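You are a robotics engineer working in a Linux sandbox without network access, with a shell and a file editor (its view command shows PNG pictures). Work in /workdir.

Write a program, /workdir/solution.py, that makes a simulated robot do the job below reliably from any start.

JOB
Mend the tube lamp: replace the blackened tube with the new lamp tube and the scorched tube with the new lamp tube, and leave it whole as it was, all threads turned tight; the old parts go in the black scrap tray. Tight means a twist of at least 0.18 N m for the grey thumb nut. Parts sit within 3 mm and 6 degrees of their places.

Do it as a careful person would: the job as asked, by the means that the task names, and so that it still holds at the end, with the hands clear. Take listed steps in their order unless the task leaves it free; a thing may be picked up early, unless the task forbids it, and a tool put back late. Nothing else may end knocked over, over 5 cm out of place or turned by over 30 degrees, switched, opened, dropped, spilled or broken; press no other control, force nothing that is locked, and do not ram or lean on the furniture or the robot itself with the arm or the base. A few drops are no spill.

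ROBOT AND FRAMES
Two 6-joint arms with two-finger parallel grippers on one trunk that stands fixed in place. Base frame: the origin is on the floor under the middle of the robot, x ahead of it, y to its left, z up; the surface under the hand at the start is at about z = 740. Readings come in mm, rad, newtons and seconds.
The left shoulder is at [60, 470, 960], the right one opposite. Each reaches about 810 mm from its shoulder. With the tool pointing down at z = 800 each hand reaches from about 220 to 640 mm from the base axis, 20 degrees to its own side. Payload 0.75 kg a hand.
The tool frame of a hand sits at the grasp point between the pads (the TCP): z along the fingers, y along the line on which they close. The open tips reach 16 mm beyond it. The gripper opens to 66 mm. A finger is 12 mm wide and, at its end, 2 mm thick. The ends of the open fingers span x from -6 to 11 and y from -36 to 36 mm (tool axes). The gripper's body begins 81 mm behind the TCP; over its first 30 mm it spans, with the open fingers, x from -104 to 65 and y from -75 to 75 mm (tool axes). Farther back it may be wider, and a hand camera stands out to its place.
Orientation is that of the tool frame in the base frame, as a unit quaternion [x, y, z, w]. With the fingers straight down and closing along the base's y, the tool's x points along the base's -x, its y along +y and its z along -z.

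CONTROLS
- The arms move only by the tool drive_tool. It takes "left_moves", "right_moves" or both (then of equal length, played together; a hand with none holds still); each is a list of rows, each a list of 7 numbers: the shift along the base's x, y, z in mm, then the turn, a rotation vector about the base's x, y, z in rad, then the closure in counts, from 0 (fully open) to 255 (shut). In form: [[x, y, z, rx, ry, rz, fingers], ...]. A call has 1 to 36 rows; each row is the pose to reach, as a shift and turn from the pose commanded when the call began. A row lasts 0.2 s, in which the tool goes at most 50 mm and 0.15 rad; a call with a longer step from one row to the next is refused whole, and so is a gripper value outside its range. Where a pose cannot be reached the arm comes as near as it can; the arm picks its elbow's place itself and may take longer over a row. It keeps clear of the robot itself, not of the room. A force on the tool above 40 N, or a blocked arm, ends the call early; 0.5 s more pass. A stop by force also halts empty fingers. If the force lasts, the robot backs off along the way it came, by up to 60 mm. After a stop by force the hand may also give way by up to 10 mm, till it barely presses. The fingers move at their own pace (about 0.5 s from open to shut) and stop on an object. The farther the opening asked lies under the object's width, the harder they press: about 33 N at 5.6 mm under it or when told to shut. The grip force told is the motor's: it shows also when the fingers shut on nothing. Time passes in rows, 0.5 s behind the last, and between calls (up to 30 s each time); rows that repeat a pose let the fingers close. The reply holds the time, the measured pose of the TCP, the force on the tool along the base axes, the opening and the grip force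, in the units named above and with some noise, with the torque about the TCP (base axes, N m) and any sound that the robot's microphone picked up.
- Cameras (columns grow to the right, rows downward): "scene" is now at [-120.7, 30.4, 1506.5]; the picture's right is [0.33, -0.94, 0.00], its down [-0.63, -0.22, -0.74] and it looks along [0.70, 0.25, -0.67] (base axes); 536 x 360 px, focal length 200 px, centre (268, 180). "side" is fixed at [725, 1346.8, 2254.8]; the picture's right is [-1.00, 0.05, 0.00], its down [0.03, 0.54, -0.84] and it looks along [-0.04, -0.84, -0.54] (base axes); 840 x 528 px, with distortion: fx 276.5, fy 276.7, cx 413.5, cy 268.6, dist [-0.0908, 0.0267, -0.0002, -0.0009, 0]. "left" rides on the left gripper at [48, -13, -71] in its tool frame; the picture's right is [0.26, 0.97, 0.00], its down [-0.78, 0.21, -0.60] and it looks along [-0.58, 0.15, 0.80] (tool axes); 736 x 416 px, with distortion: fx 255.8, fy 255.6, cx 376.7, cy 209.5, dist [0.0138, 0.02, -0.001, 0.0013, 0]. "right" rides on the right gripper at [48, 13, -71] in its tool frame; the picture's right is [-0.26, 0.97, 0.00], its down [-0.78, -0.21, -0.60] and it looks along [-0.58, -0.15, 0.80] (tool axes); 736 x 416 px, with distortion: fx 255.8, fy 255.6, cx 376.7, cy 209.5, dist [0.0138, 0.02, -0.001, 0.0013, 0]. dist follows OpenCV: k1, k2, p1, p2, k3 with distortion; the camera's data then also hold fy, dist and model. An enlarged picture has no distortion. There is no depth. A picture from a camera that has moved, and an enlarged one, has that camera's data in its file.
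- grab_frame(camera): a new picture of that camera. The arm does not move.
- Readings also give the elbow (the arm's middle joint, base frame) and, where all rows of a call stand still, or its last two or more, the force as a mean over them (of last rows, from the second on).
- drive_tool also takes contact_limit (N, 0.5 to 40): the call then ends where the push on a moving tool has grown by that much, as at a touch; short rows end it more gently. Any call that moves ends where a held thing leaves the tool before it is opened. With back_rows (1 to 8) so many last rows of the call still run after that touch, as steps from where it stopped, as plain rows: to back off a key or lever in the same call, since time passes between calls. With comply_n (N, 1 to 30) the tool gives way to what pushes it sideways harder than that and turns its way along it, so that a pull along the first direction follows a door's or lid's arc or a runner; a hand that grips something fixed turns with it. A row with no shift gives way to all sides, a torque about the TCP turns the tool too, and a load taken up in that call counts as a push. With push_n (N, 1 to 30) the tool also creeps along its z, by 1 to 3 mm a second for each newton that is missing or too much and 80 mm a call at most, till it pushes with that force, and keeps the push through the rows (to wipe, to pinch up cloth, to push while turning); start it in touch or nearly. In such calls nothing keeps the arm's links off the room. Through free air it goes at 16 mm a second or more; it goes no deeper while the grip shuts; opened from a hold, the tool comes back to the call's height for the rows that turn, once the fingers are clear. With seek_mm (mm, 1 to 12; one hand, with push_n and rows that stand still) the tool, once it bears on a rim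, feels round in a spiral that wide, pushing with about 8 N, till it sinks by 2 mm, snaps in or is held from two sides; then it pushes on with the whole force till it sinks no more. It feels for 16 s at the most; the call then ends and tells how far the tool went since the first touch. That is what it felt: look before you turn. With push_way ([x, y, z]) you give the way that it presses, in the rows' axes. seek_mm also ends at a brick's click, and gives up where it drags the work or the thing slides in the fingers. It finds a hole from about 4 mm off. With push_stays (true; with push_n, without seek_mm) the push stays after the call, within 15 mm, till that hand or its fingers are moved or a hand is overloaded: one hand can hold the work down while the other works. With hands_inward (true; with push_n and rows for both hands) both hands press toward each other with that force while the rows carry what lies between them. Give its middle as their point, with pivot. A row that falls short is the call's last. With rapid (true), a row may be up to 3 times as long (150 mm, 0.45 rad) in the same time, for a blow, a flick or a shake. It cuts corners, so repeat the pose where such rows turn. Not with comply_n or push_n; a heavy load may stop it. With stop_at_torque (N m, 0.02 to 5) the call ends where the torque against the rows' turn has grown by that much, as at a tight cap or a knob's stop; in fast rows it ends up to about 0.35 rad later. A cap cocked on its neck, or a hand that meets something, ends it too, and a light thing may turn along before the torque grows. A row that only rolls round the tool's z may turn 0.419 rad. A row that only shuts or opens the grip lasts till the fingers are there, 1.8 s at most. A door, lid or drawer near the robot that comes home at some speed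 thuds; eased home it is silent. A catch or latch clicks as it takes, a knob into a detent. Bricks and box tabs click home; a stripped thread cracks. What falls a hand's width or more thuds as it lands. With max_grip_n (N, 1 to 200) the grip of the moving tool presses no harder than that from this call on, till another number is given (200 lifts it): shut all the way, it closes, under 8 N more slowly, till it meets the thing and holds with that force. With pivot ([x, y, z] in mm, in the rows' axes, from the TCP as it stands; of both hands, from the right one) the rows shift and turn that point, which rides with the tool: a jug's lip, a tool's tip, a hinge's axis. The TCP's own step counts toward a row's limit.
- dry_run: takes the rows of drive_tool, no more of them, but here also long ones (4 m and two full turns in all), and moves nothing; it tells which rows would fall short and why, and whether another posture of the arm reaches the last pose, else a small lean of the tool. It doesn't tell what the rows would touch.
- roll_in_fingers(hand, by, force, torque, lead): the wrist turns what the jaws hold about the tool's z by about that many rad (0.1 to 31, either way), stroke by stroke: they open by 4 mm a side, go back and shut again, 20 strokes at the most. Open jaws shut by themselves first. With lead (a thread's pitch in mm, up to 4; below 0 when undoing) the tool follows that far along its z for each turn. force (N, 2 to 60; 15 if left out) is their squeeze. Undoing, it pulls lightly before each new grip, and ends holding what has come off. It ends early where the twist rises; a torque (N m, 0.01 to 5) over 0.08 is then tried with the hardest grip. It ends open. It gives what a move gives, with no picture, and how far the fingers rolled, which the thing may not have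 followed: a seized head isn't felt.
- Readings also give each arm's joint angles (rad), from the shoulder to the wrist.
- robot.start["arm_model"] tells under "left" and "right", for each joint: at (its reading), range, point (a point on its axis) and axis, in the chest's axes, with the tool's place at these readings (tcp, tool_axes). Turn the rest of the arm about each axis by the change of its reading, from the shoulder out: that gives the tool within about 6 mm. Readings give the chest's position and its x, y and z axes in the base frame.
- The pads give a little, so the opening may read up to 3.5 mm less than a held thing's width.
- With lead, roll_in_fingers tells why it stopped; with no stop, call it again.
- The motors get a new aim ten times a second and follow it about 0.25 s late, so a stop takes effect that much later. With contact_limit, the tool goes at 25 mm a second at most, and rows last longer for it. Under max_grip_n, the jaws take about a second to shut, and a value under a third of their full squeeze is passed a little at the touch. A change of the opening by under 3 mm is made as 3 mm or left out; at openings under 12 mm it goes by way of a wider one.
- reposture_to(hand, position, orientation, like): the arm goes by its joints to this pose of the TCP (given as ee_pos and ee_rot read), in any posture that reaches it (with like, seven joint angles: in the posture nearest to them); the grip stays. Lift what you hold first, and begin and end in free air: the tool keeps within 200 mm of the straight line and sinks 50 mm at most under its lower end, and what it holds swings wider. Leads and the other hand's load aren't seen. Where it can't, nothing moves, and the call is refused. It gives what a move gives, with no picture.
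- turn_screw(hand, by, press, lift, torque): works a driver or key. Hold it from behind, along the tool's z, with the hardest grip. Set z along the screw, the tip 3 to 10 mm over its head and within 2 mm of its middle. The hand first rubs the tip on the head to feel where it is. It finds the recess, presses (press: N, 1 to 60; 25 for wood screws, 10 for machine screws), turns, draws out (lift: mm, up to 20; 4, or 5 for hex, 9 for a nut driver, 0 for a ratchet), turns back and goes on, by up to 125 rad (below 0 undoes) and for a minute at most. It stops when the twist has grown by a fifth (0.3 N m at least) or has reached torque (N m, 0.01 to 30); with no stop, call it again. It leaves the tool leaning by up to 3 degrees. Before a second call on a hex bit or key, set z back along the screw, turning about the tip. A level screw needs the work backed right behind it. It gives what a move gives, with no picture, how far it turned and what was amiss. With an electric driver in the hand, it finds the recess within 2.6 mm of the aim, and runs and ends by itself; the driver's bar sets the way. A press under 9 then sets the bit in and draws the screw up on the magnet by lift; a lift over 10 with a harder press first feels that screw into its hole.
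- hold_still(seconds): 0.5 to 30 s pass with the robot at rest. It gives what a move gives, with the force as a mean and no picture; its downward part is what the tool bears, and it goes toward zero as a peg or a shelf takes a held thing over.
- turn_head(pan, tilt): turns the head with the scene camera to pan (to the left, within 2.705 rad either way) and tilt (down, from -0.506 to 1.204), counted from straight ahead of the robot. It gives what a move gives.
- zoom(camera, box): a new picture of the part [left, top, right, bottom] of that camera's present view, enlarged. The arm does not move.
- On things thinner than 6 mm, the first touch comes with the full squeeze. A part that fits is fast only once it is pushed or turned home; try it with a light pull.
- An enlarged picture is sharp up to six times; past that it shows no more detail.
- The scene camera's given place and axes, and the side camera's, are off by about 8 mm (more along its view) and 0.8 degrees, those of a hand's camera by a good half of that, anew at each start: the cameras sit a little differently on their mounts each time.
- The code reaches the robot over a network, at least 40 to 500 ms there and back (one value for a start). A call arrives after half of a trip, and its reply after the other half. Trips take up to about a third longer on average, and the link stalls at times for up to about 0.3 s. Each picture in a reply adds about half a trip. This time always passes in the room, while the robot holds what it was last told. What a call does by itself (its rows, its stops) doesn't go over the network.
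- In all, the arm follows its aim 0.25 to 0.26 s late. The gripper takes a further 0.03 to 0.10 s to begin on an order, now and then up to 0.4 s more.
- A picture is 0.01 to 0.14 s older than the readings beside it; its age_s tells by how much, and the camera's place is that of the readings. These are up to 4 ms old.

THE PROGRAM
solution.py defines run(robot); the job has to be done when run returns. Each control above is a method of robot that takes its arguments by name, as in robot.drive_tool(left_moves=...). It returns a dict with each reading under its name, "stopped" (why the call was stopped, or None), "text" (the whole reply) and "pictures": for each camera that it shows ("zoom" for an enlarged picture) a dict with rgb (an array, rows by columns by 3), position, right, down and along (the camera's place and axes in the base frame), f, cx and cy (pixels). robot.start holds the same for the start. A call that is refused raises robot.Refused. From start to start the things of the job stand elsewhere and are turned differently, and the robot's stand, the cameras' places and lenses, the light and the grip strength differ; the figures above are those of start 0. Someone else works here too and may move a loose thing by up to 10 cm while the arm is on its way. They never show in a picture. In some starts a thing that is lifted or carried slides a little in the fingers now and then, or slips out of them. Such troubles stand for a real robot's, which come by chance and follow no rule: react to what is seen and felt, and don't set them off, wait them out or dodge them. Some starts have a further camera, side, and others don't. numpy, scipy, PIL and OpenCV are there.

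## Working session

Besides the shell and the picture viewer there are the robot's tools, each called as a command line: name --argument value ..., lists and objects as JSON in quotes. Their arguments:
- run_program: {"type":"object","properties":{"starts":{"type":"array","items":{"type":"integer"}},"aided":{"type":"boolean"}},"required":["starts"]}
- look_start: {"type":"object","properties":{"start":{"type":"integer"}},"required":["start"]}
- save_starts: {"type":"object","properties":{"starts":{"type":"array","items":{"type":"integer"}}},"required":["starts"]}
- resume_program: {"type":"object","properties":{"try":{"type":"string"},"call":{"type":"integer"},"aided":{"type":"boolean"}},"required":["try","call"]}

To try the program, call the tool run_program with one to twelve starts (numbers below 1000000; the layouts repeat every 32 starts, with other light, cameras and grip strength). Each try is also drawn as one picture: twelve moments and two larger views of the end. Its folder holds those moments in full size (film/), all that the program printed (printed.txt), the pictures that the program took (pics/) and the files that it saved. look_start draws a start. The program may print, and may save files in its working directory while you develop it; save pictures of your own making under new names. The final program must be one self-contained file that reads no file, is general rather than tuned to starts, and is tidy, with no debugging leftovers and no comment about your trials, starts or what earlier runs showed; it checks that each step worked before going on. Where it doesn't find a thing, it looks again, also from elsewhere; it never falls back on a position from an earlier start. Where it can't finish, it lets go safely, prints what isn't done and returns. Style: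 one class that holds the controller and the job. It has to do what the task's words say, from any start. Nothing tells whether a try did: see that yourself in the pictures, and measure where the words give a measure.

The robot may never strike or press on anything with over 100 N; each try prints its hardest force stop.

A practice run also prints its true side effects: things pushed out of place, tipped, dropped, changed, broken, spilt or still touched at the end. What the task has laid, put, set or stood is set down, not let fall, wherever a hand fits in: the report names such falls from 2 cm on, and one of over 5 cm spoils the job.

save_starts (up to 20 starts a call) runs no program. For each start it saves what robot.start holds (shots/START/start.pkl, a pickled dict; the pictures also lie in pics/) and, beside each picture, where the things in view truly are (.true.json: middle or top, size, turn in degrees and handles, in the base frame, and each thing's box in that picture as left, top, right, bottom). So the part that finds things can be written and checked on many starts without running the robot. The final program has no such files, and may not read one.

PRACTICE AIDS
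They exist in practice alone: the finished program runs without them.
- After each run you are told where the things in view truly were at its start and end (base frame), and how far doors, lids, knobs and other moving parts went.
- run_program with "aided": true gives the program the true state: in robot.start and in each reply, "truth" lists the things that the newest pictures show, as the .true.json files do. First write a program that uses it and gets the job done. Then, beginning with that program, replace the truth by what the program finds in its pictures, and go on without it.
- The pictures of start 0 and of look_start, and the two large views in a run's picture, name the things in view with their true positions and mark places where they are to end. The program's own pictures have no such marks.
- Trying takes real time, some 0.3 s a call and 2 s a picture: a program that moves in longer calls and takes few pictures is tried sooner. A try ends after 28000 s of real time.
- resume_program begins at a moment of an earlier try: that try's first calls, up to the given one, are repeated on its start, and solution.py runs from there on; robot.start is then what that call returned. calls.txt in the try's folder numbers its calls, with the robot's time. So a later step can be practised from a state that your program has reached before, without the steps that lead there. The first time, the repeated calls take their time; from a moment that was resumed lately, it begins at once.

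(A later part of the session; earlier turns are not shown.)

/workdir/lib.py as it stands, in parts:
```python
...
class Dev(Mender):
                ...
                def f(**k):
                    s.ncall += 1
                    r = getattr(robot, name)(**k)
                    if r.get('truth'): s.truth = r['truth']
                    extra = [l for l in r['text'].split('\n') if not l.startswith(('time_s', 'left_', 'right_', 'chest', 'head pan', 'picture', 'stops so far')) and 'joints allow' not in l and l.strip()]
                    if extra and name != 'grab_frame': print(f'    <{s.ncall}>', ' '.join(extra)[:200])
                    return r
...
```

run_program --starts '[416,417,418,419,420,421,422,423,424,425,426,427]'

```text
start 416: the program ran to its end; ended at 1420 s after 752 calls; force stops 0; side effects: none; picture: runs/067_start416/film.png
truly, at the start (base frame, mm): tube lamp middle [444.0, 79.0, 799.0], turned -109.0 degrees; lamp hood middle [413.0, 90.0, 851.0], turned -109.0 degrees; lamp tube middle [414.0, 632.0, 762.0], turned -89.0 degrees; lamp tube middle [415.0, 574.0, 762.0], turned -89.0 degrees; grey thumb nut middle [452.0, 205.0, 855.0], turned -109.0 degrees; grey thumb nut middle [374.0, -26.0, 855.0], turned -109.0 degrees; black scrap tray top [549.0, -220.0, 744.0], turned -63.0 degrees; black scrap tray middle [549.0, -220.0, 755.0], turned -63.0 degrees
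truly, at the end (base frame, mm): tube lamp middle [440.0, 67.0, 799.0], turned -110.0 degrees; lamp hood middle [408.0, 78.0, 851.0], turned -110.0 degrees; lamp tube middle [454.0, 142.0, 806.0], turned -110.0 degrees; lamp tube middle [420.0, 48.0, 806.0], turned -110.0 degrees; grey thumb nut middle [450.0, 193.0, 855.0], turned 40.0 degrees; grey thumb nut middle [367.0, -37.0, 855.0], turned 35.0 degrees; blackened tube middle [543.0, -198.0, 753.0], turned 117.0 degrees; scorched tube middle [566.0, -241.0, 753.0], turned 117.0 degrees; black scrap tray top [550.0, -220.0, 744.0], turned -63.0 degrees; blue tube tray middle [418.0, 603.0, 752.0], turned -89.0 degrees
truly, parts that move: pink mailer left inner wall turns from 90 (shut) to 0 (open) degrees: 0 at the start, 0 to 0 on the way, 0 at the end
The lamp is mended.

start 417: the program ran to its end; ended at 1942 s after 878 calls; force stops 0; side effects: none; picture: runs/067_start417/film.png
truly, at the start (base frame, mm): tube lamp middle [412.0, 66.0, 799.0], turned -87.0 degrees; lamp hood middle [379.0, 65.0, 851.0], turned -87.0 degrees; lamp tube middle [381.0, 483.0, 762.0], turned -99.0 degrees; lamp tube middle [372.0, 426.0, 762.0], turned -99.0 degrees; grey thumb nut middle [374.0, 187.0, 855.0], turned -87.0 degrees; grey thumb nut middle [385.0, -57.0, 855.0], turned -87.0 degrees; black scrap tray top [518.0, -381.0, 744.0], turned -114.0 degrees; blue tube tray middle [380.0, 454.0, 752.0], turned -99.0 degrees
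truly, at the end (base frame, mm): tube lamp middle [410.0, 63.0, 799.0], turned -92.0 degrees; lamp hood middle [377.0, 63.0, 851.0], turned -91.0 degrees; lamp tube middle [401.0, 138.0, 806.0], turned -92.0 degrees; lamp tube middle [398.0, 38.0, 806.0], turned -92.0 degrees; grey thumb nut middle [380.0, 185.0, 855.0], turned 68.0 degrees; grey thumb nut middle [374.0, -59.0, 855.0], turned 66.0 degrees; blackened tube middle [528.0, -360.0, 753.0], turned 67.0 degrees; scorched tube middle [507.0, -404.0, 753.0], turned 66.0 degrees; black scrap tray top [518.0, -381.0, 744.0], turned -114.0 degrees; blue tube tray middle [380.0, 453.0, 752.0], turned -99.0 degrees; black scrap tray middle [518.0, -381.0, 755.0], turned -114.0 degrees
truly, parts that move: pink mailer left inner wall turns from 90 (shut) to 0 (open) degrees: 0 at the start, 0 to 0 on the way, 0 at the end
Trying again: the reflector doesn't sit in its place
The lamp is mended.

start 418: the program ran to its end; ended at 1446 s after 773 calls; force stops 0; side effects: none; picture: runs/067_start418/film.png
truly, at the start (base frame, mm): tube lamp middle [377.0, 173.0, 799.0], turned -93.0 degrees; lamp hood middle [345.0, 174.0, 851.0], turned -93.0 degrees; lamp tube middle [398.0, 477.0, 762.0], turned -90.0 degrees; lamp tube middle [398.0, 419.0, 762.0], turned -90.0 degrees; grey thumb nut middle [351.0, 296.0, 855.0], turned -93.0 degrees; grey thumb nut middle [338.0, 52.0, 855.0], turned -93.0 degrees; black scrap tray top [423.0, -295.0, 744.0], turned -120.0 degrees; blue tube tray middle [401.0, 448.0, 752.0], turned -90.0 degrees; black scrap tray middle [423.0, -295.0, 755.0], turned -120.0 degrees; tube lamp leaflet middle [680.0, 130.0, 873.0], turned -86.0 degrees
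truly, at the end (base frame, mm): tube lamp middle [376.0, 175.0, 799.0], turned -94.0 degrees; lamp hood middle [343.0, 177.0, 851.0], turned -94.0 degrees; lamp tube middle [370.0, 251.0, 806.0], turned -94.0 degrees; lamp tube middle [363.0, 151.0, 806.0], turned -94.0 degrees; grey thumb nut middle [352.0, 299.0, 855.0], turned 66.0 degrees; grey thumb nut middle [334.0, 56.0, 855.0], turned 37.0 degrees; blackened tube middle [435.0, -274.0, 753.0], turned -120.0 degrees; scorched tube middle [415.0, -316.0, 753.0], turned -120.0 degrees; black scrap tray top [423.0, -295.0, 744.0], turned -120.0 degrees; blue tube tray middle [401.0, 448.0, 752.0], turned -90.0 degrees; black scrap tray middle [423.0, -295.0, 755.0], turned -120.0 degrees
The lamp is mended.

start 419: the program ran to its end; ended at 1651 s after 879 calls; force stops 0; side effects: none; picture: runs/067_start419/film.png
truly, at the start (base frame, mm): tube lamp middle [409.0, -81.0, 799.0], turned -96.0 degrees; lamp hood middle [376.0, -77.0, 851.0], turned -96.0 degrees; lamp tube middle [342.0, 474.0, 762.0], turned -80.0 degrees; lamp tube middle [353.0, 417.0, 762.0], turned -80.0 degrees; grey thumb nut middle [388.0, 44.0, 855.0], turned -96.0 degrees; grey thumb nut middle [364.0, -199.0, 855.0], turned -96.0 degrees; black scrap tray top [473.0, -378.0, 744.0], turned -75.0 degrees; black scrap tray middle [473.0, -378.0, 755.0], turned -75.0 degrees
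truly, at the end (base frame, mm): tube lamp middle [404.0, -79.0, 799.0], turned -94.0 degrees; lamp hood middle [372.0, -76.0, 851.0], turned -94.0 degrees; lamp tube middle [398.0, -3.0, 806.0], turned -94.0 degrees; lamp tube middle [392.0, -103.0, 806.0], turned -94.0 degrees; grey thumb nut middle [379.0, 45.0, 855.0], turned 57.0 degrees; blackened tube middle [466.0, -345.0, 753.0], turned 105.0 degrees; scorched tube middle [483.0, -400.0, 753.0], turned 106.0 degrees; black scrap tray top [473.0, -376.0, 744.0], turned -75.0 degrees; blue tube tray middle [351.0, 446.0, 752.0], turned -80.0 degrees; black scrap tray middle [473.0, -376.0, 755.0], turned -75.0 degrees
truly, parts that move: pink mailer left inner wall turns from 90 (shut) to 0 (open) degrees: 0 at the start, 0 to 0 on the way, 0 at the end
The lamp is mended.

start 420: the program ran to its end; ended at 1476 s after 792 calls; force stops 0; side effects: none; picture: runs/067_start420/film.png
truly, at the start (base frame, mm): tube lamp middle [420.0, 34.0, 799.0], turned -89.0 degrees; lamp hood middle [387.0, 33.0, 851.0], turned -89.0 degrees; lamp tube middle [443.0, 624.0, 762.0], turned -122.0 degrees; lamp tube middle [412.0, 575.0, 762.0], turned -122.0 degrees; grey thumb nut middle [384.0, 155.0, 855.0], turned -89.0 degrees; grey thumb nut middle [389.0, -89.0, 855.0], turned -89.0 degrees; black scrap tray top [484.0, -189.0, 744.0], turned -91.0 degrees; black scrap tray middle [484.0, -189.0, 755.0], turned -91.0 degrees
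truly, at the end (base frame, mm): tube lamp middle [422.0, 36.0, 799.0], turned -86.0 degrees; lamp hood middle [389.0, 34.0, 851.0], turned -87.0 degrees; lamp tube middle [405.0, 110.0, 806.0], turned -86.0 degrees; lamp tube middle [412.0, 11.0, 806.0], turned -86.0 degrees; grey thumb nut middle [397.0, -88.0, 855.0], turned 52.0 degrees; blackened tube middle [486.0, -164.0, 753.0], turned 89.0 degrees; scorched tube middle [487.0, -213.0, 753.0], turned 89.0 degrees; black scrap tray top [484.0, -189.0, 744.0], turned -91.0 degrees; blue tube tray middle [431.0, 598.0, 752.0], turned -122.0 degrees
truly, parts that move: pink mailer left inner wall turns from 90 (shut) to 0 (open) degrees: 0 at the start, 0 to 0 on the way, 0 at the end
The lamp is mended.

start 421: the program ran to its end; ended at 1512 s after 792 calls; force stops 0; side effects: none; picture: runs/067_start421/film.png
truly, at the start (base frame, mm): tube lamp middle [446.0, 111.0, 799.0], turned -72.0 degrees; lamp hood middle [415.0, 101.0, 851.0], turned -72.0 degrees; lamp tube middle [471.0, 531.0, 762.0], turned -74.0 degrees; lamp tube middle [487.0, 476.0, 762.0], turned -74.0 degrees; grey thumb nut middle [376.0, 217.0, 855.0], turned -72.0 degrees; grey thumb nut middle [453.0, -15.0, 855.0], turned -72.0 degrees; black scrap tray top [527.0, -261.0, 744.0], turned -98.0 degrees; black scrap tray middle [527.0, -261.0, 755.0], turned -98.0 degrees
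truly, at the end (base frame, mm): tube lamp middle [447.0, 104.0, 799.0], turned -80.0 degrees; lamp hood middle [414.0, 98.0, 851.0], turned -80.0 degrees; lamp tube middle [423.0, 176.0, 806.0], turned -80.0 degrees; lamp tube middle [440.0, 77.0, 806.0], turned -80.0 degrees; grey thumb nut middle [437.0, -22.0, 855.0], turned 63.0 degrees; blackened tube middle [533.0, -235.0, 753.0], turned 83.0 degrees; scorched tube middle [525.0, -284.0, 753.0], turned 83.0 degrees; black scrap tray top [527.0, -261.0, 744.0], turned -98.0 degrees; blue tube tray middle [482.0, 504.0, 752.0], turned -74.0 degrees
truly, parts that move: pink mailer left inner wall turns from 90 (shut) to 0 (open) degrees: 0 at the start, 0 to 0 on the way, 0 at the end
The lamp is mended.

start 422: the program ran to its end; ended at 1596 s after 849 calls; force stops 0; side effects: none; picture: runs/067_start422/film.png
truly, at the start (base frame, mm): tube lamp middle [410.0, 55.0, 799.0], turned -92.0 degrees; lamp hood middle [377.0, 56.0, 851.0], turned -92.0 degrees; lamp tube middle [425.0, 581.0, 762.0], turned -95.0 degrees; lamp tube middle [419.0, 523.0, 762.0], turned -95.0 degrees; grey thumb nut middle [381.0, 178.0, 855.0], turned -92.0 degrees; grey thumb nut middle [374.0, -66.0, 855.0], turned -92.0 degrees; black scrap tray top [454.0, -285.0, 744.0], turned -119.0 degrees; black scrap tray middle [454.0, -285.0, 755.0], turned -119.0 degrees
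truly, at the end (base frame, mm): tube lamp middle [406.0, 52.0, 799.0], turned -94.0 degrees; lamp hood middle [374.0, 55.0, 851.0], turned -94.0 degrees; lamp tube middle [400.0, 128.0, 806.0], turned -94.0 degrees; lamp tube middle [393.0, 28.0, 806.0], turned -94.0 degrees; grey thumb nut middle [382.0, 176.0, 855.0], turned 51.0 degrees; grey thumb nut middle [364.0, -67.0, 855.0], turned 68.0 degrees; blackened tube middle [472.0, -263.0, 753.0], turned 61.0 degrees; scorched tube middle [447.0, -307.0, 753.0], turned -120.0 degrees; black scrap tray top [454.0, -285.0, 744.0], turned -119.0 degrees; blue tube tray middle [425.0, 552.0, 752.0], turned -95.0 degrees
truly, parts that move: pink mailer left inner wall turns from 90 (shut) to 0 (open) degrees: 0 at the start, 0 to 0 on the way, 0 at the end
Trying again: the lamp has gone from its place
The lamp is mended.

start 423: the program ran to its end; ended at 1839 s after 808 calls; force stops 0; side effects: none; picture: runs/067_start423/film.png
truly, at the start (base frame, mm): tube lamp middle [462.0, -77.0, 799.0], turned -89.0 degrees; lamp hood middle [429.0, -78.0, 851.0], turned -89.0 degrees; lamp tube middle [468.0, 530.0, 762.0], turned -107.0 degrees; lamp tube middle [451.0, 475.0, 762.0], turned -107.0 degrees; grey thumb nut middle [427.0, 44.0, 855.0], turned -89.0 degrees; grey thumb nut middle [432.0, -200.0, 855.0], turned -89.0 degrees; black scrap tray top [525.0, -326.0, 744.0], turned -76.0 degrees; black scrap tray middle [525.0, -326.0, 755.0], turned -76.0 degrees
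truly, at the end (base frame, mm): tube lamp middle [459.0, -80.0, 799.0], turned -88.0 degrees; lamp hood middle [427.0, -82.0, 851.0], turned -88.0 degrees; lamp tube middle [444.0, -5.0, 806.0], turned -88.0 degrees; lamp tube middle [449.0, -105.0, 806.0], turned -88.0 degrees; grey thumb nut middle [421.0, 41.0, 855.0], turned 40.0 degrees; grey thumb nut middle [431.0, -203.0, 855.0], turned 49.0 degrees; blackened tube middle [527.0, -303.0, 753.0], turned 103.0 degrees; scorched tube middle [527.0, -342.0, 753.0], turned 104.0 degrees; black scrap tray top [525.0, -326.0, 744.0], turned -76.0 degrees; blue tube tray middle [463.0, 501.0, 752.0], turned -107.0 degrees
The lamp is mended.

start 424: the program ran to its end; ended at 1629 s after 819 calls; force stops 0; side effects: none; picture: runs/067_start424/film.png
truly, at the start (base frame, mm): tube lamp middle [380.0, -16.0, 799.0], turned -89.0 degrees; lamp hood middle [347.0, -16.0, 851.0], turned -89.0 degrees; lamp tube middle [428.0, 580.0, 762.0], turned -86.0 degrees; lamp tube middle [433.0, 522.0, 762.0], turned -86.0 degrees; grey thumb nut middle [346.0, 106.0, 855.0], turned -89.0 degrees; grey thumb nut middle [349.0, -138.0, 855.0], turned -89.0 degrees; black scrap tray top [501.0, -245.0, 744.0], turned -89.0 degrees; black scrap tray middle [501.0, -245.0, 755.0], turned -89.0 degrees
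truly, at the end (base frame, mm): tube lamp middle [377.0, -15.0, 799.0], turned -91.0 degrees; lamp hood middle [344.0, -15.0, 851.0], turned -91.0 degrees; grey thumb nut middle [347.0, 108.0, 855.0], turned 66.0 degrees; grey thumb nut middle [342.0, -136.0, 855.0], turned -155.0 degrees; blackened tube middle [504.0, -219.0, 753.0], turned 91.0 degrees; scorched tube middle [507.0, -269.0, 753.0], turned 91.0 degrees; black scrap tray top [501.0, -245.0, 744.0], turned -89.0 degrees; blue tube tray middle [434.0, 551.0, 752.0], turned -86.0 degrees
Trying again: the nut has gone from its place
The lamp is mended.

start 425: the program ran to its end; ended at 1928 s after 867 calls; force stops 0; side effects: none; picture: runs/067_start425/film.png
truly, at the start (base frame, mm): tube lamp middle [520.0, 271.0, 799.0], turned -104.0 degrees; lamp hood middle [488.0, 279.0, 851.0], turned -104.0 degrees; lamp tube middle [476.0, 584.0, 762.0], turned -104.0 degrees; lamp tube middle [462.0, 528.0, 762.0], turned -104.0 degrees; grey thumb nut middle [518.0, 397.0, 855.0], turned -104.0 degrees; grey thumb nut middle [458.0, 161.0, 855.0], turned -104.0 degrees; black scrap tray top [575.0, -228.0, 744.0], turned -64.0 degrees; blue tube tray middle [472.0, 555.0, 752.0], turned -104.0 degrees; black scrap tray middle [575.0, -228.0, 755.0], turned -64.0 degrees
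truly, at the end (base frame, mm): tube lamp middle [518.0, 274.0, 799.0], turned -106.0 degrees; lamp hood middle [486.0, 283.0, 851.0], turned -106.0 degrees; lamp tube middle [528.0, 349.0, 806.0], turned -106.0 degrees; lamp tube middle [500.0, 253.0, 806.0], turned -106.0 degrees; grey thumb nut middle [520.0, 400.0, 855.0], turned 52.0 degrees; grey thumb nut middle [452.0, 166.0, 855.0], turned 49.0 degrees; blackened tube middle [571.0, -210.0, 753.0], turned 116.0 degrees; scorched tube middle [590.0, -251.0, 753.0], turned 116.0 degrees; black scrap tray top [575.0, -228.0, 744.0], turned -64.0 degrees; blue tube tray middle [472.0, 555.0, 752.0], turned -104.0 degrees
truly, parts that move: pink mailer left inner wall turns from 90 (shut) to 0 (open) degrees: 0 at the start, 0 to 0 on the way, 0 at the end
The lamp is mended.

start 426: the program ran to its end; ended at 1530 s after 817 calls; force stops 0; side effects: none; picture: runs/067_start426/film.png
truly, at the start (base frame, mm): tube lamp middle [442.0, 81.0, 799.0], turned -94.0 degrees; lamp hood middle [409.0, 84.0, 851.0], turned -94.0 degrees; lamp tube middle [384.0, 483.0, 762.0], turned -95.0 degrees; lamp tube middle [378.0, 425.0, 762.0], turned -95.0 degrees; grey thumb nut middle [419.0, 206.0, 855.0], turned -94.0 degrees; grey thumb nut middle [400.0, -38.0, 855.0], turned -94.0 degrees; black scrap tray top [446.0, -346.0, 744.0], turned -121.0 degrees; black scrap tray middle [446.0, -346.0, 755.0], turned -121.0 degrees; blue tube tray middle [385.0, 454.0, 752.0], turned -95.0 degrees
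truly, at the end (base frame, mm): tube lamp middle [442.0, 80.0, 799.0], turned -96.0 degrees; lamp hood middle [409.0, 84.0, 851.0], turned -96.0 degrees; lamp tube middle [438.0, 156.0, 806.0], turned -96.0 degrees; lamp tube middle [428.0, 57.0, 806.0], turned -96.0 degrees; grey thumb nut middle [422.0, 205.0, 855.0], turned 58.0 degrees; grey thumb nut middle [396.0, -37.0, 855.0], turned 63.0 degrees; blackened tube middle [460.0, -324.0, 753.0], turned -121.0 degrees; scorched tube middle [437.0, -366.0, 753.0], turned -121.0 degrees; black scrap tray top [446.0, -346.0, 744.0], turned -121.0 degrees; blue tube tray middle [385.0, 454.0, 752.0], turned -95.0 degrees; black scrap tray middle [446.0, -346.0, 755.0], turned -121.0 degrees
truly, parts that move: pink mailer left inner wall turns from 90 (shut) to 0 (open) degrees: 0 at the start, 0 to 0 on the way, 0 at the end
The lamp is mended.

start 427: the program ran to its end; ended at 1848 s after 843 calls; force stops 0; side effects: none; picture: runs/067_start427/film.png
truly, at the start (base frame, mm): tube lamp middle [465.0, 119.0, 799.0], turned -142.0 degrees; lamp hood middle [444.0, 145.0, 851.0], turned -142.0 degrees; lamp tube middle [524.0, 524.0, 762.0], turned -104.0 degrees; lamp tube middle [510.0, 468.0, 762.0], turned -104.0 degrees; grey thumb nut middle [540.0, 220.0, 855.0], turned -142.0 degrees; grey thumb nut middle [348.0, 70.0, 855.0], turned -142.0 degrees; black scrap tray top [532.0, -279.0, 744.0], turned -103.0 degrees; black scrap tray middle [532.0, -279.0, 755.0], turned -103.0 degrees
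truly, at the end (base frame, mm): tube lamp middle [454.0, 129.0, 799.0], turned -143.0 degrees; lamp hood middle [433.0, 156.0, 851.0], turned -143.0 degrees; lamp tube middle [507.0, 184.0, 806.0], turned -143.0 degrees; lamp tube middle [427.0, 123.0, 806.0], turned -143.0 degrees; grey thumb nut middle [531.0, 229.0, 855.0], turned 5.0 degrees; grey thumb nut middle [336.0, 82.0, 855.0], turned 9.0 degrees; blackened tube middle [542.0, -257.0, 753.0], turned 77.0 degrees; scorched tube middle [529.0, -303.0, 753.0], turned 77.0 degrees; black scrap tray top [532.0, -279.0, 744.0], turned -103.0 degrees; blue tube tray middle [521.0, 495.0, 752.0], turned -104.0 degrees
truly, parts that move: pink mailer left inner wall turns from 90 (shut) to 0 (open) degrees: 0 at the start, 0 to 0 on the way, 0 at the end; pink mailer right lid wing turns from 90 (shut) to 0 (open) degrees: 0 at the start, 0 to 0 on the way, 0 at the end
The lamp is mended.
```

```bash
cd /workdir; cat t97.py; python3 t97.py 067
```

```text
import glob,os,cv2,numpy as np,sys,pickle
rows={'a':[],'b':[],'c':[]}; F={}
for d in sorted(glob.glob(f'runs/{sys.argv[1]}_start*')):
    C=[l.split() for l in open(d+'/calls.txt') if l[0].isdigit()]
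    t=np.array([float(c[1]) for c in C]); k=[c[3] for c in C]; dt=np.diff(t,prepend=0)
    grabs=[i for i in range(len(k)) if k[i]=='grab_frame']
    pics=sorted(f for f in glob.glob(d+'/pics/*') if not f.endswith('json') and not os.path.basename(f).startswith('000'))
    c=[i for i in grabs if i>9 and all(x=='drive_tool' for x in k[i-9:i]) and dt[i-8:i].max()<3.2]
    print(d,len(grabs),len(pics),c)
    j=grabs.index([i for i in c if i>400][0]); F[d]=(pics,j)
    for key,f in (('b',pics[j+1]),('c',pics[-1])):
        im=cv2.resize(cv2.imread(f),(480,272),interpolation=cv2.INTER_AREA); cv2.putText(im,d[-3:],(5,20),0,.7,(0,0,255),2); rows[key].append(im)
pickle.dump(F,open('pics.pkl','wb'))
for key in 'bc':
    r=rows[key]; cv2.imwrite(f'v/{key}.png',np.vstack([np.hstack(r[i:i+3]) for i in range(0,12,3)]))
runs/067_start416 208 208 [504]
runs/067_start417 230 230 [533, 599, 876]
runs/067_start418 214 214 [520]
runs/067_start419 234 234 [548, 712]
runs/067_start420 215 215 [538]
runs/067_start421 216 216 [533]
runs/067_start422 224 224 [550, 847]
runs/067_start423 225 225 [539]
runs/067_start424 228 228 [536]
runs/067_start425 224 224 [519, 793]
runs/067_start426 225 225 [541, 815]
runs/067_start427 222 222 [522, 770]
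```

View /workdir/v/b.png

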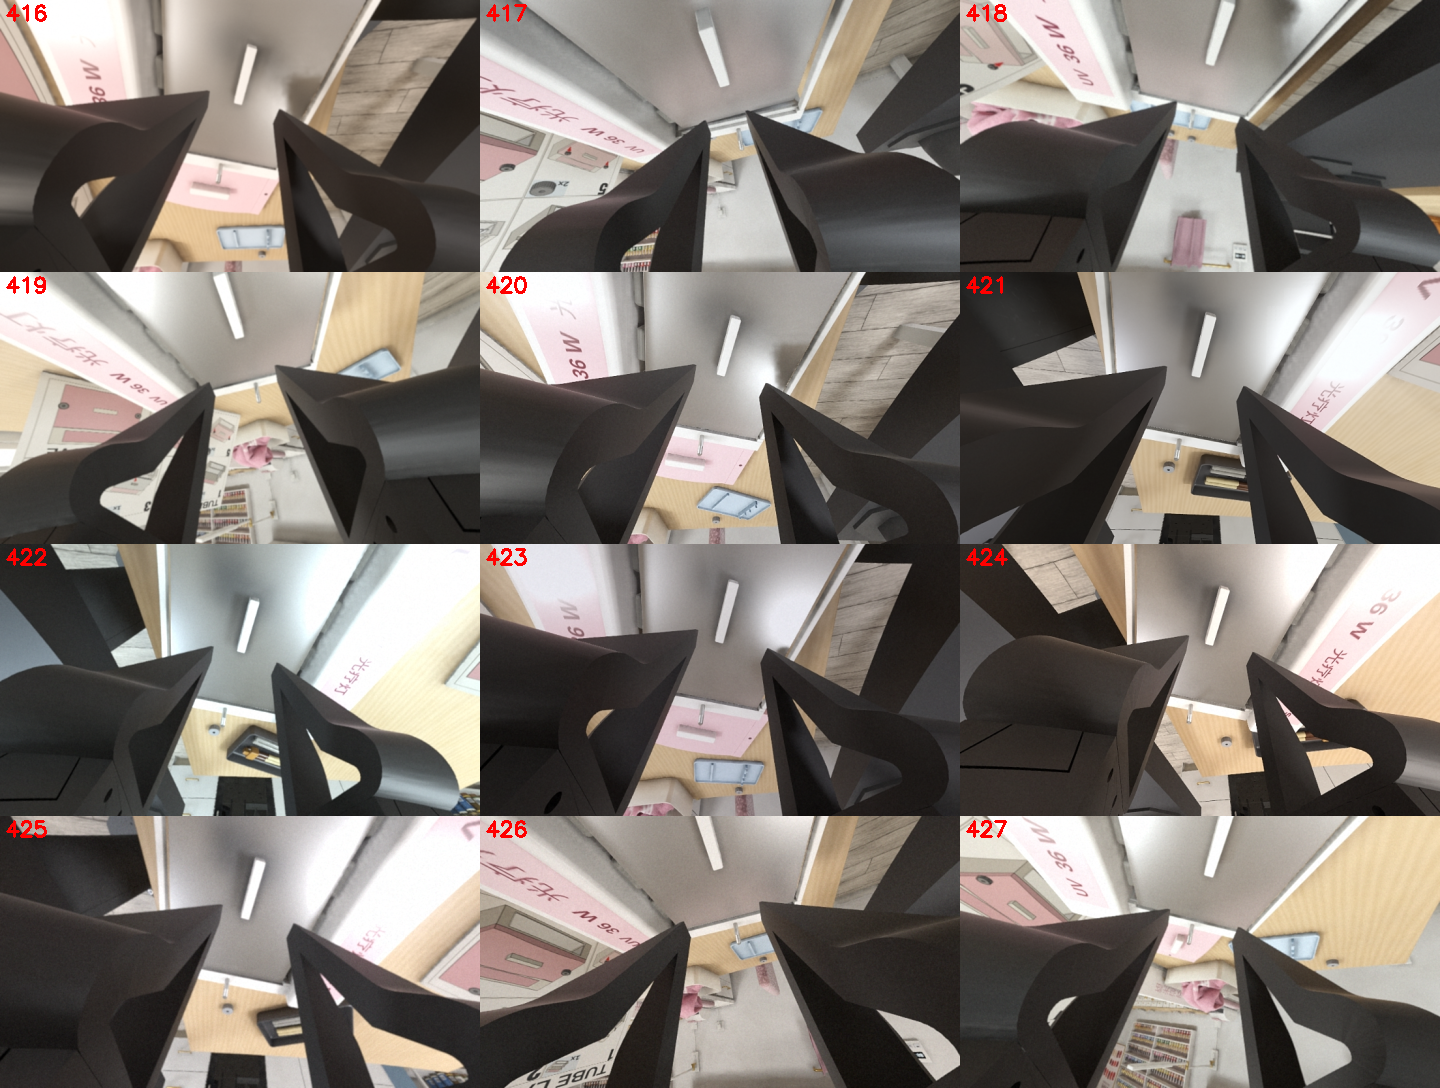

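View /workdir/v/c.png

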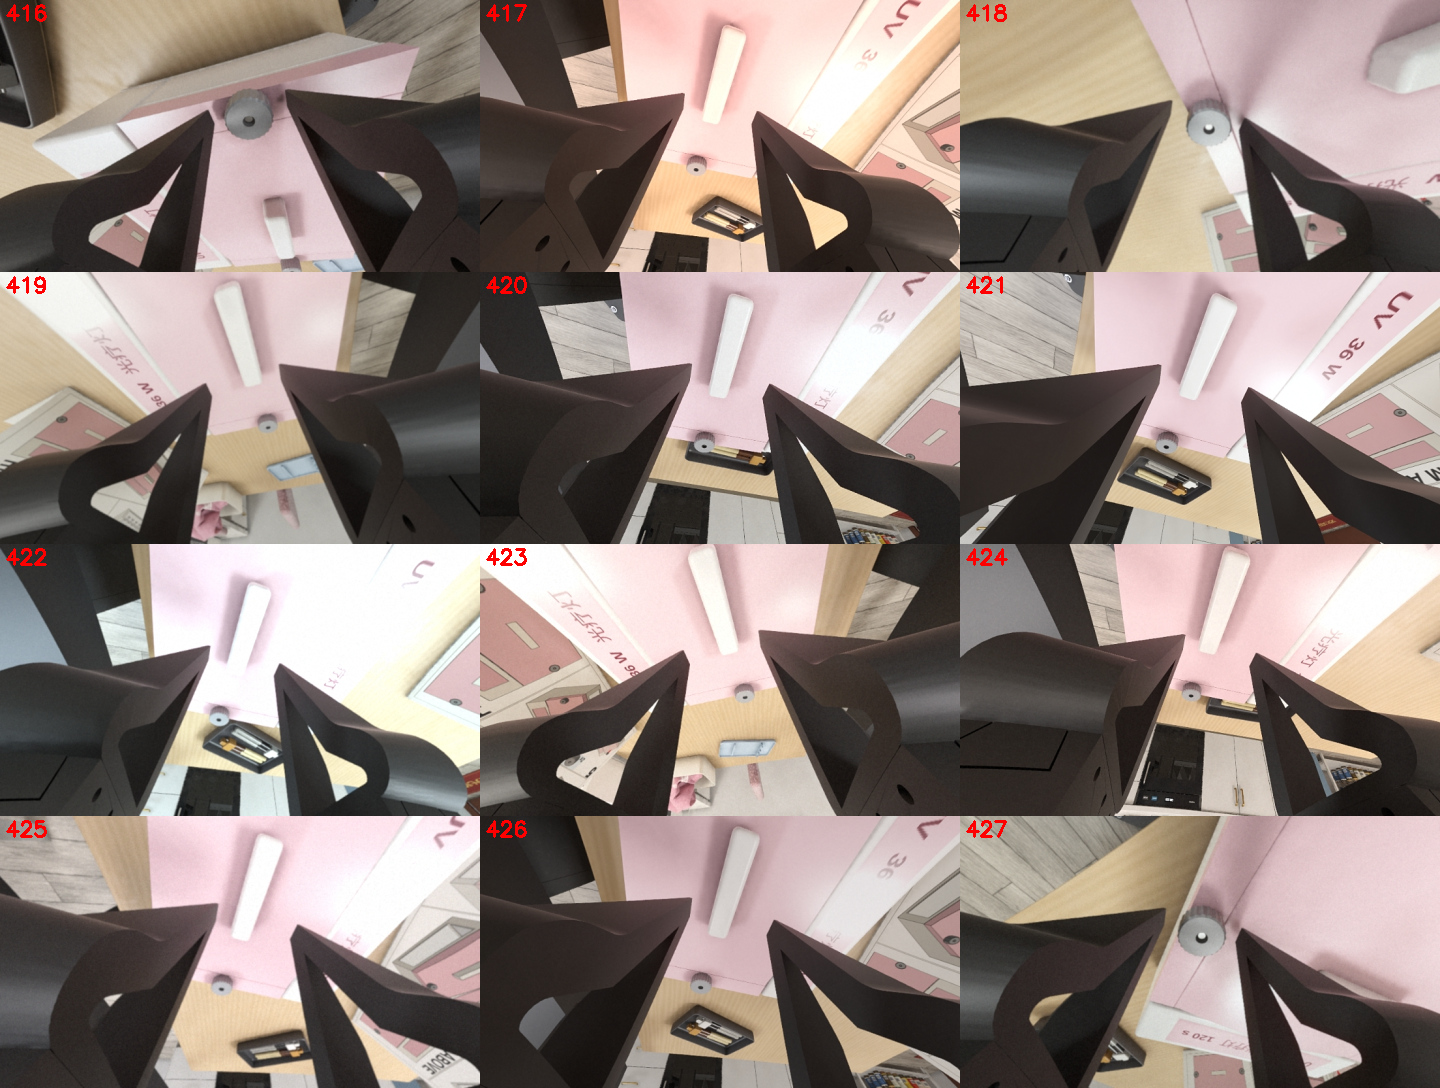

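```bash
cd /workdir && cat > t120.py <<'E'
import glob,os,cv2,numpy as np,sys
def load(d):
    C=[l.split() for l in open(d+'/calls.txt') if l[0].isdigit()]
    grabs=[i for i,c in enumerate(C) if c[3]=='grab_frame']
    pics=sorted(f for f in glob.glob(d+'/pics/*') if not f.endswith('json') and not os.path.basename(f).startswith('000'))
    return C,grabs,pics
def tile(f,label,size=(480,272)):
    im=cv2.resize(cv2.imread(f),size,interpolation=cv2.INTER_AREA); cv2.putText(im,label,(5,20),0,.6,(0,0,255),2); return im
def sheet(tiles,cols,out):
    while len(tiles)%cols: tiles.append(np.zeros_like(tiles[0]))
    cv2.imwrite(out,np.vstack([np.hstack(tiles[i:i+cols]) for i in range(0,len(tiles),cols)]))
if __name__=='__main__':
    C,g,p=load('runs/067_start417')
    j=g.index(533); k=g.index(599)
    print(j,k)
    sheet([tile(p[i],f'417 call {g[i]}',(368,208)) for i in list(range(j-6,k+2))][:28],4,'v/a.png')
E
python3 t120.py; ls runs/067_start419/film; head -5 runs/067_start422/calls.txt
```

```text
156 171
00_0s.png
01_61s.png
02_104s.png
03_179s.png
04_260s.png
05_406s.png
06_564s.png
07_822s.png
08_965s.png
09_1193s.png
10_1394s.png
11_1651s.png
1 2.2 s reposture_to
2 4.5 s reposture_to
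3 6.2 s reposture_to
4 6.3 s grab_frame
5 7.5 s reposture_to
```

View /workdir/v/a.png

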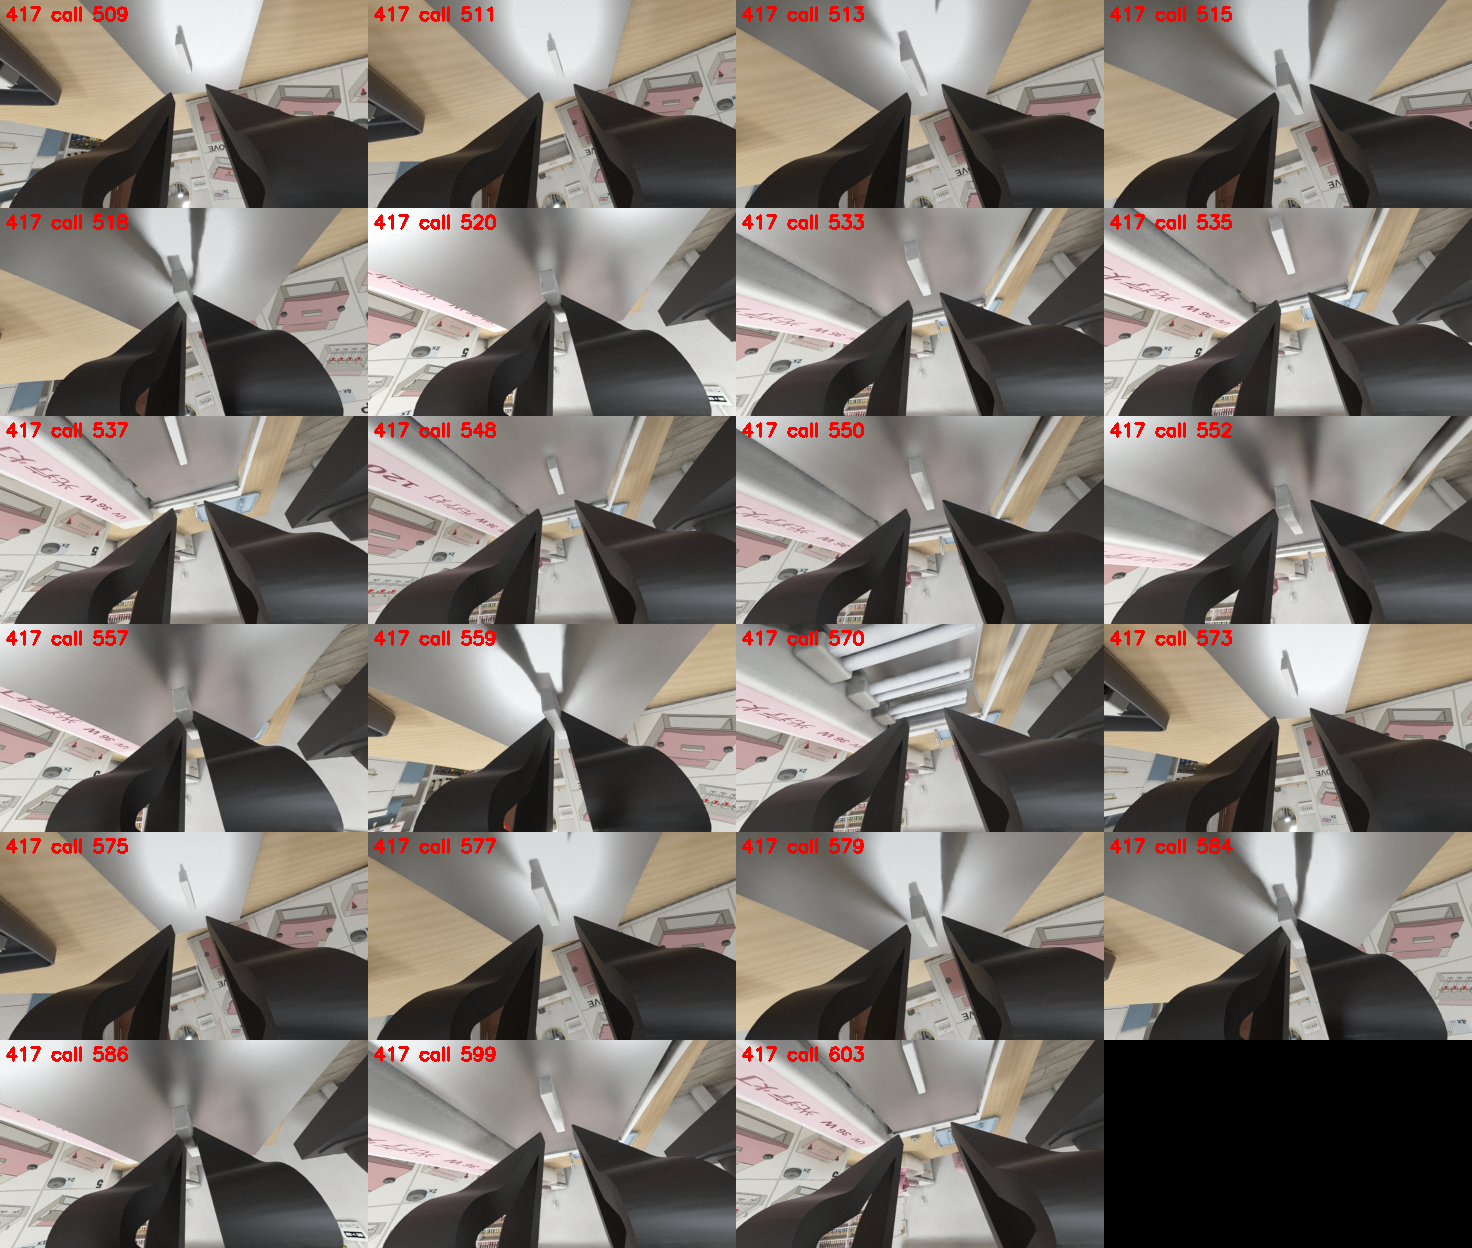

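```bash
cd /workdir && cat > t121.py <<'E'
from t120 import *
T=[]
run=sys.argv[1]
for s in sys.argv[2:]:
    C,g,p=load(f'runs/{run}_start{s}')
    k=[c[3] for c in C]
    # tightening = long series of short drive calls after a picture, late in the run
    ends=[j for j in range(len(g)) if g[j]>len(C)*0.68 and (g[j+1] if j+1<len(g) else len(C))-g[j]>9]
    print(s,[(g[j],(g[j+1] if j+1<len(g) else len(C))-g[j]) for j in ends])
    row=[tile(p[j],f'{s} call {g[j]}',(368,208)) for j in ends][-8:]
    T+=row+[np.zeros_like(row[0])]*(8-len(row))
sheet(T,4,'v/a.png')
E
python3 t121.py 067 419 420 421
```

```text
419 [(663, 11), (678, 34), (727, 11), (742, 15), (835, 11), (850, 13), (867, 10)]
420 [(646, 10), (660, 15), (745, 11), (760, 14), (778, 12)]
421 [(647, 11), (662, 12), (747, 11), (762, 14), (780, 10)]
```

View /workdir/v/a.png

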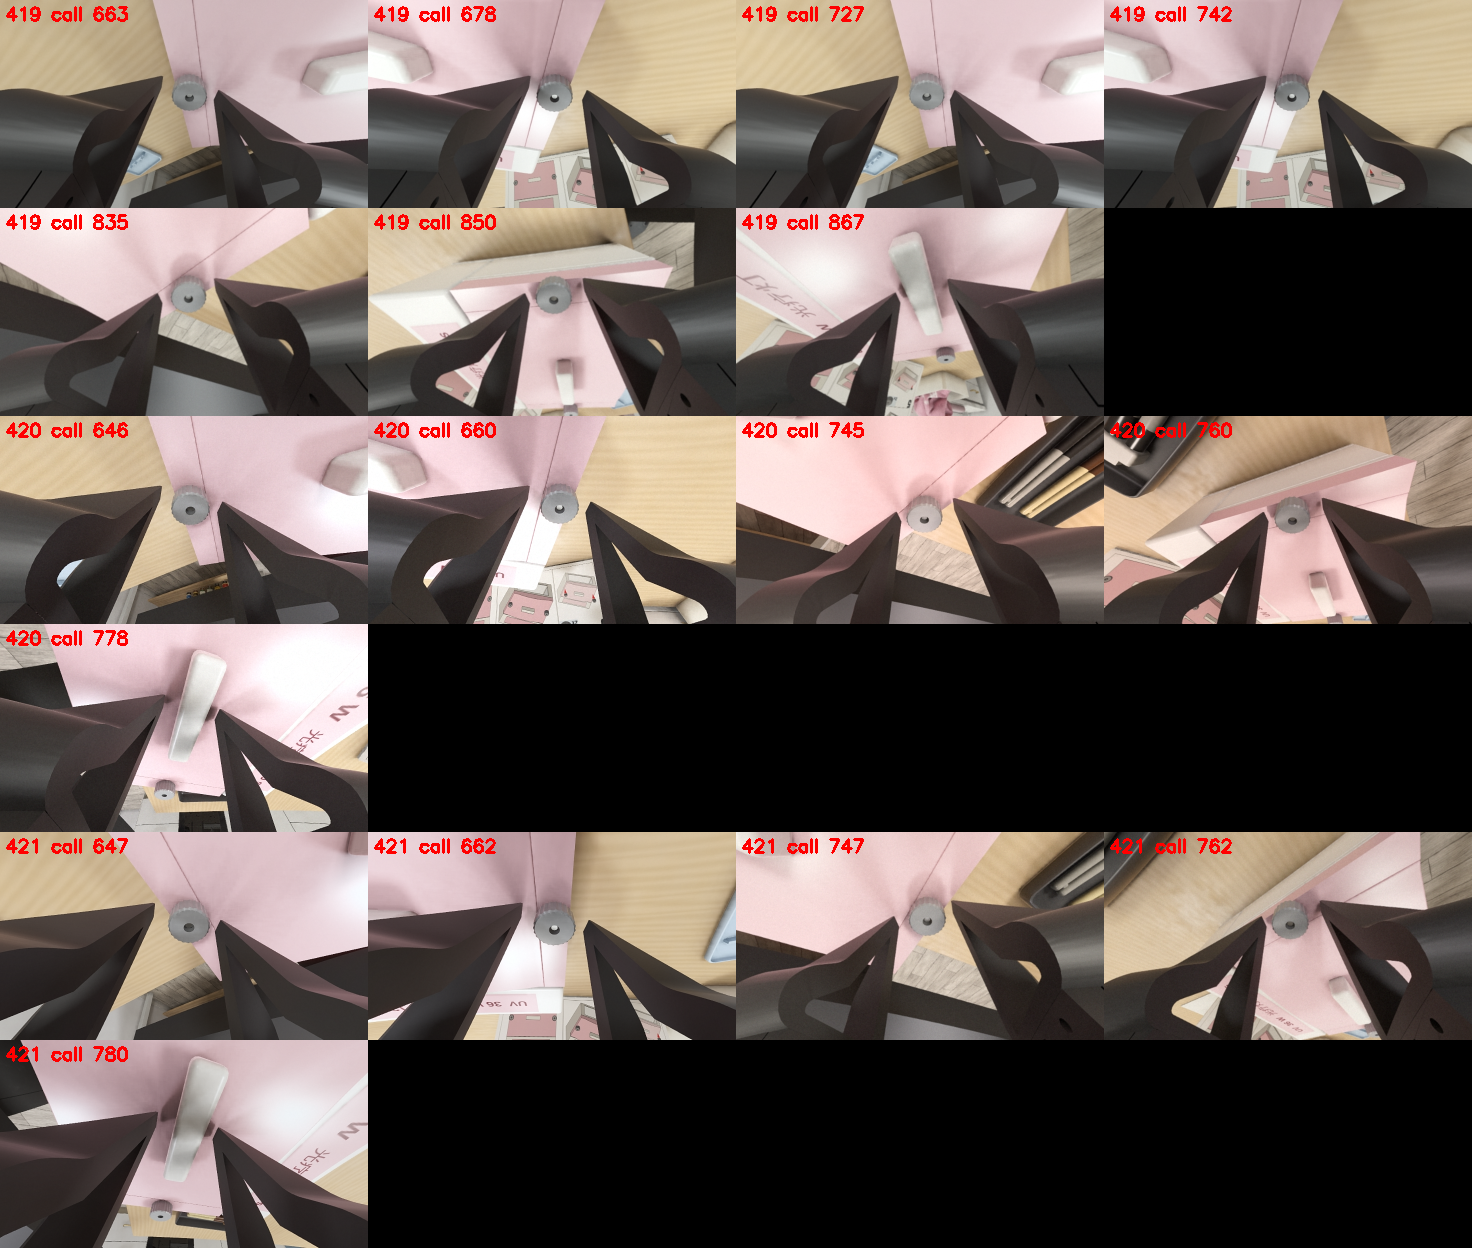

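```bash
cd /workdir && cat > t122.py <<'E'
from t120 import *
C,g,p=load('runs/067_start422')
print(''.join({'grab_frame':'G','drive_tool':'d','reposture_to':'R'}.get(c[3],'?')+(f'[{i}]' if i%50==0 else '') for i,c in enumerate(C)))
C,g,p=load('runs/067_start421')
print(''.join({'grab_frame':'G','drive_tool':'d','reposture_to':'R'}.get(c[3],'?')+(f'[{i}]' if i%50==0 else '') for i,c in enumerate(C)))
E
python3 t122.py; cat runs/067_start422/printed.txt
```

```text
R[0]RRGRGRGRGRGRGRGdGddRGRGRGRGRGRGdGddRGRGRGRGRGRGRGd[50]dRGRGRGRGRGRGRGddddGdGdGddddddddddGdddGdGdGddddddd[100]dddGdGdGdGdddddGddddGdddddGdddddGdddGdddGdddddGddd[150]GddddGdGdddGdddddddddGdGdGddGdddddGddddGddddGddddd[200]GddddGdddGddddGdddGddddGdGdddGdddddddddGdGdGddGdGd[250]ddddddddGdGdGddGdGdddddddddddGGdddGdGdddddddGdGdGd[300]dddGGdddddddddGdGdGddddddGdGdGdddddddddGdddGdGdGdd[350]dGdddGdGddddddGdGGdddGGddGGdGGdGGdGGdGGdddddGddddG[400]dGddddddddGdGdGddddGGdddddddddGdGdGddddddGdGddGddd[450]dddddddGdddGdGdGddddGdddGdGdddddddGdGGddGGddGGdGGd[500]GGdGGdGGdGGdddddGddddddGddGdGdGdGdddGdGddddddddddG[550]dddGddGdGdGddGdGdddddGdGdddddGdGdddddGdddddGdddGdd[600]GddGdGdGdGddddGdGdGGdGGdddddddddddddddddddddddddGd[650]ddddddGdGdGdddGddddddGddddddGddddddGddddddGddddddG[700]dddddddddGdGdGdddddddddddddGdGdGdGddddGdGdGGdGGddd[750]ddddddGdddddddGdGdGdGdddddGddddddGdddddGddddddGddd[800]dddGdddddddddGdGdGddddddddddddGdGdGdddddddddddGd
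R[0]RRGRGRGRGRGRGRGdGddRGRGRGRGRGRGdGddRGRGRGRGRGRGRGd[50]dRGRGRGRGRGRGRGdddGdGdGddddddddddGdddGdGdGdGdddddG[100]ddddddGdddddGdddddGddddGdddGddddGdddGddddGdGdddGdd[150]dddddddGdGdGdddGdddddGddddddGddddGddddGdddddGdddGd[200]dddGdddGddddGdGdddGdddddddddGdGdGddGdGdddddddddGdG[250]dGddGdGddddddddGGdGGdddGdGdddddddddGdGdGdddddGGddd[300]dddddddGdGdGddddddGdGdGddddddddGdddGdGdGddGdddGdGd[350]dddddGdGGdddGGddGGdGGdGGdGGdGGdGGdGGdddddGddddGdGd[400]ddddddGdGdGdddGGddddddddGdGdGddddddGdGdGddddddddGd[450]ddGdGdGdddGdddGdGdddddddGdGGdddGGddGGdGGdGGdGGdddd[500]dGddddddGddGdGdGddddGdGdddddddddGdddGddGdGdGdddGdG[550]dddddddGdddddGdddGdGdGdGdddGdGdGGdGGddddddddGddddd[600]ddGdGdGdddGddddddGddddddGdddddddGddddddGddddddGddd[650]dddddddGdGdGdddddddddddGdGdGdGddGdGdGGdGGddddddGdd[700]dddddGdGdGdGddddddGddddddGddddddGddddddGddddddGddd[750]dddddddGdGdGdddddddddddddGdGdGdddddddddGd
Trying again: the lamp has gone from its place
The lamp is mended.
```

```bash
cd /workdir && cat > t122.py <<'E'
from t120 import *
C,g,p=load('runs/067_start422')
T=[tile(p[j],f'422 call {g[j]}') for j in range(len(g)) if 84<g[j]<108]
C,g,p=load('runs/067_start424')
j=g.index(536)
T+=[tile(p[i],f'424 call {g[i]}') for i in range(j-8,j-5)]
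sheet(T,3,'v/a.png')
E
python3 t122.py
```

```text
(no output)
```

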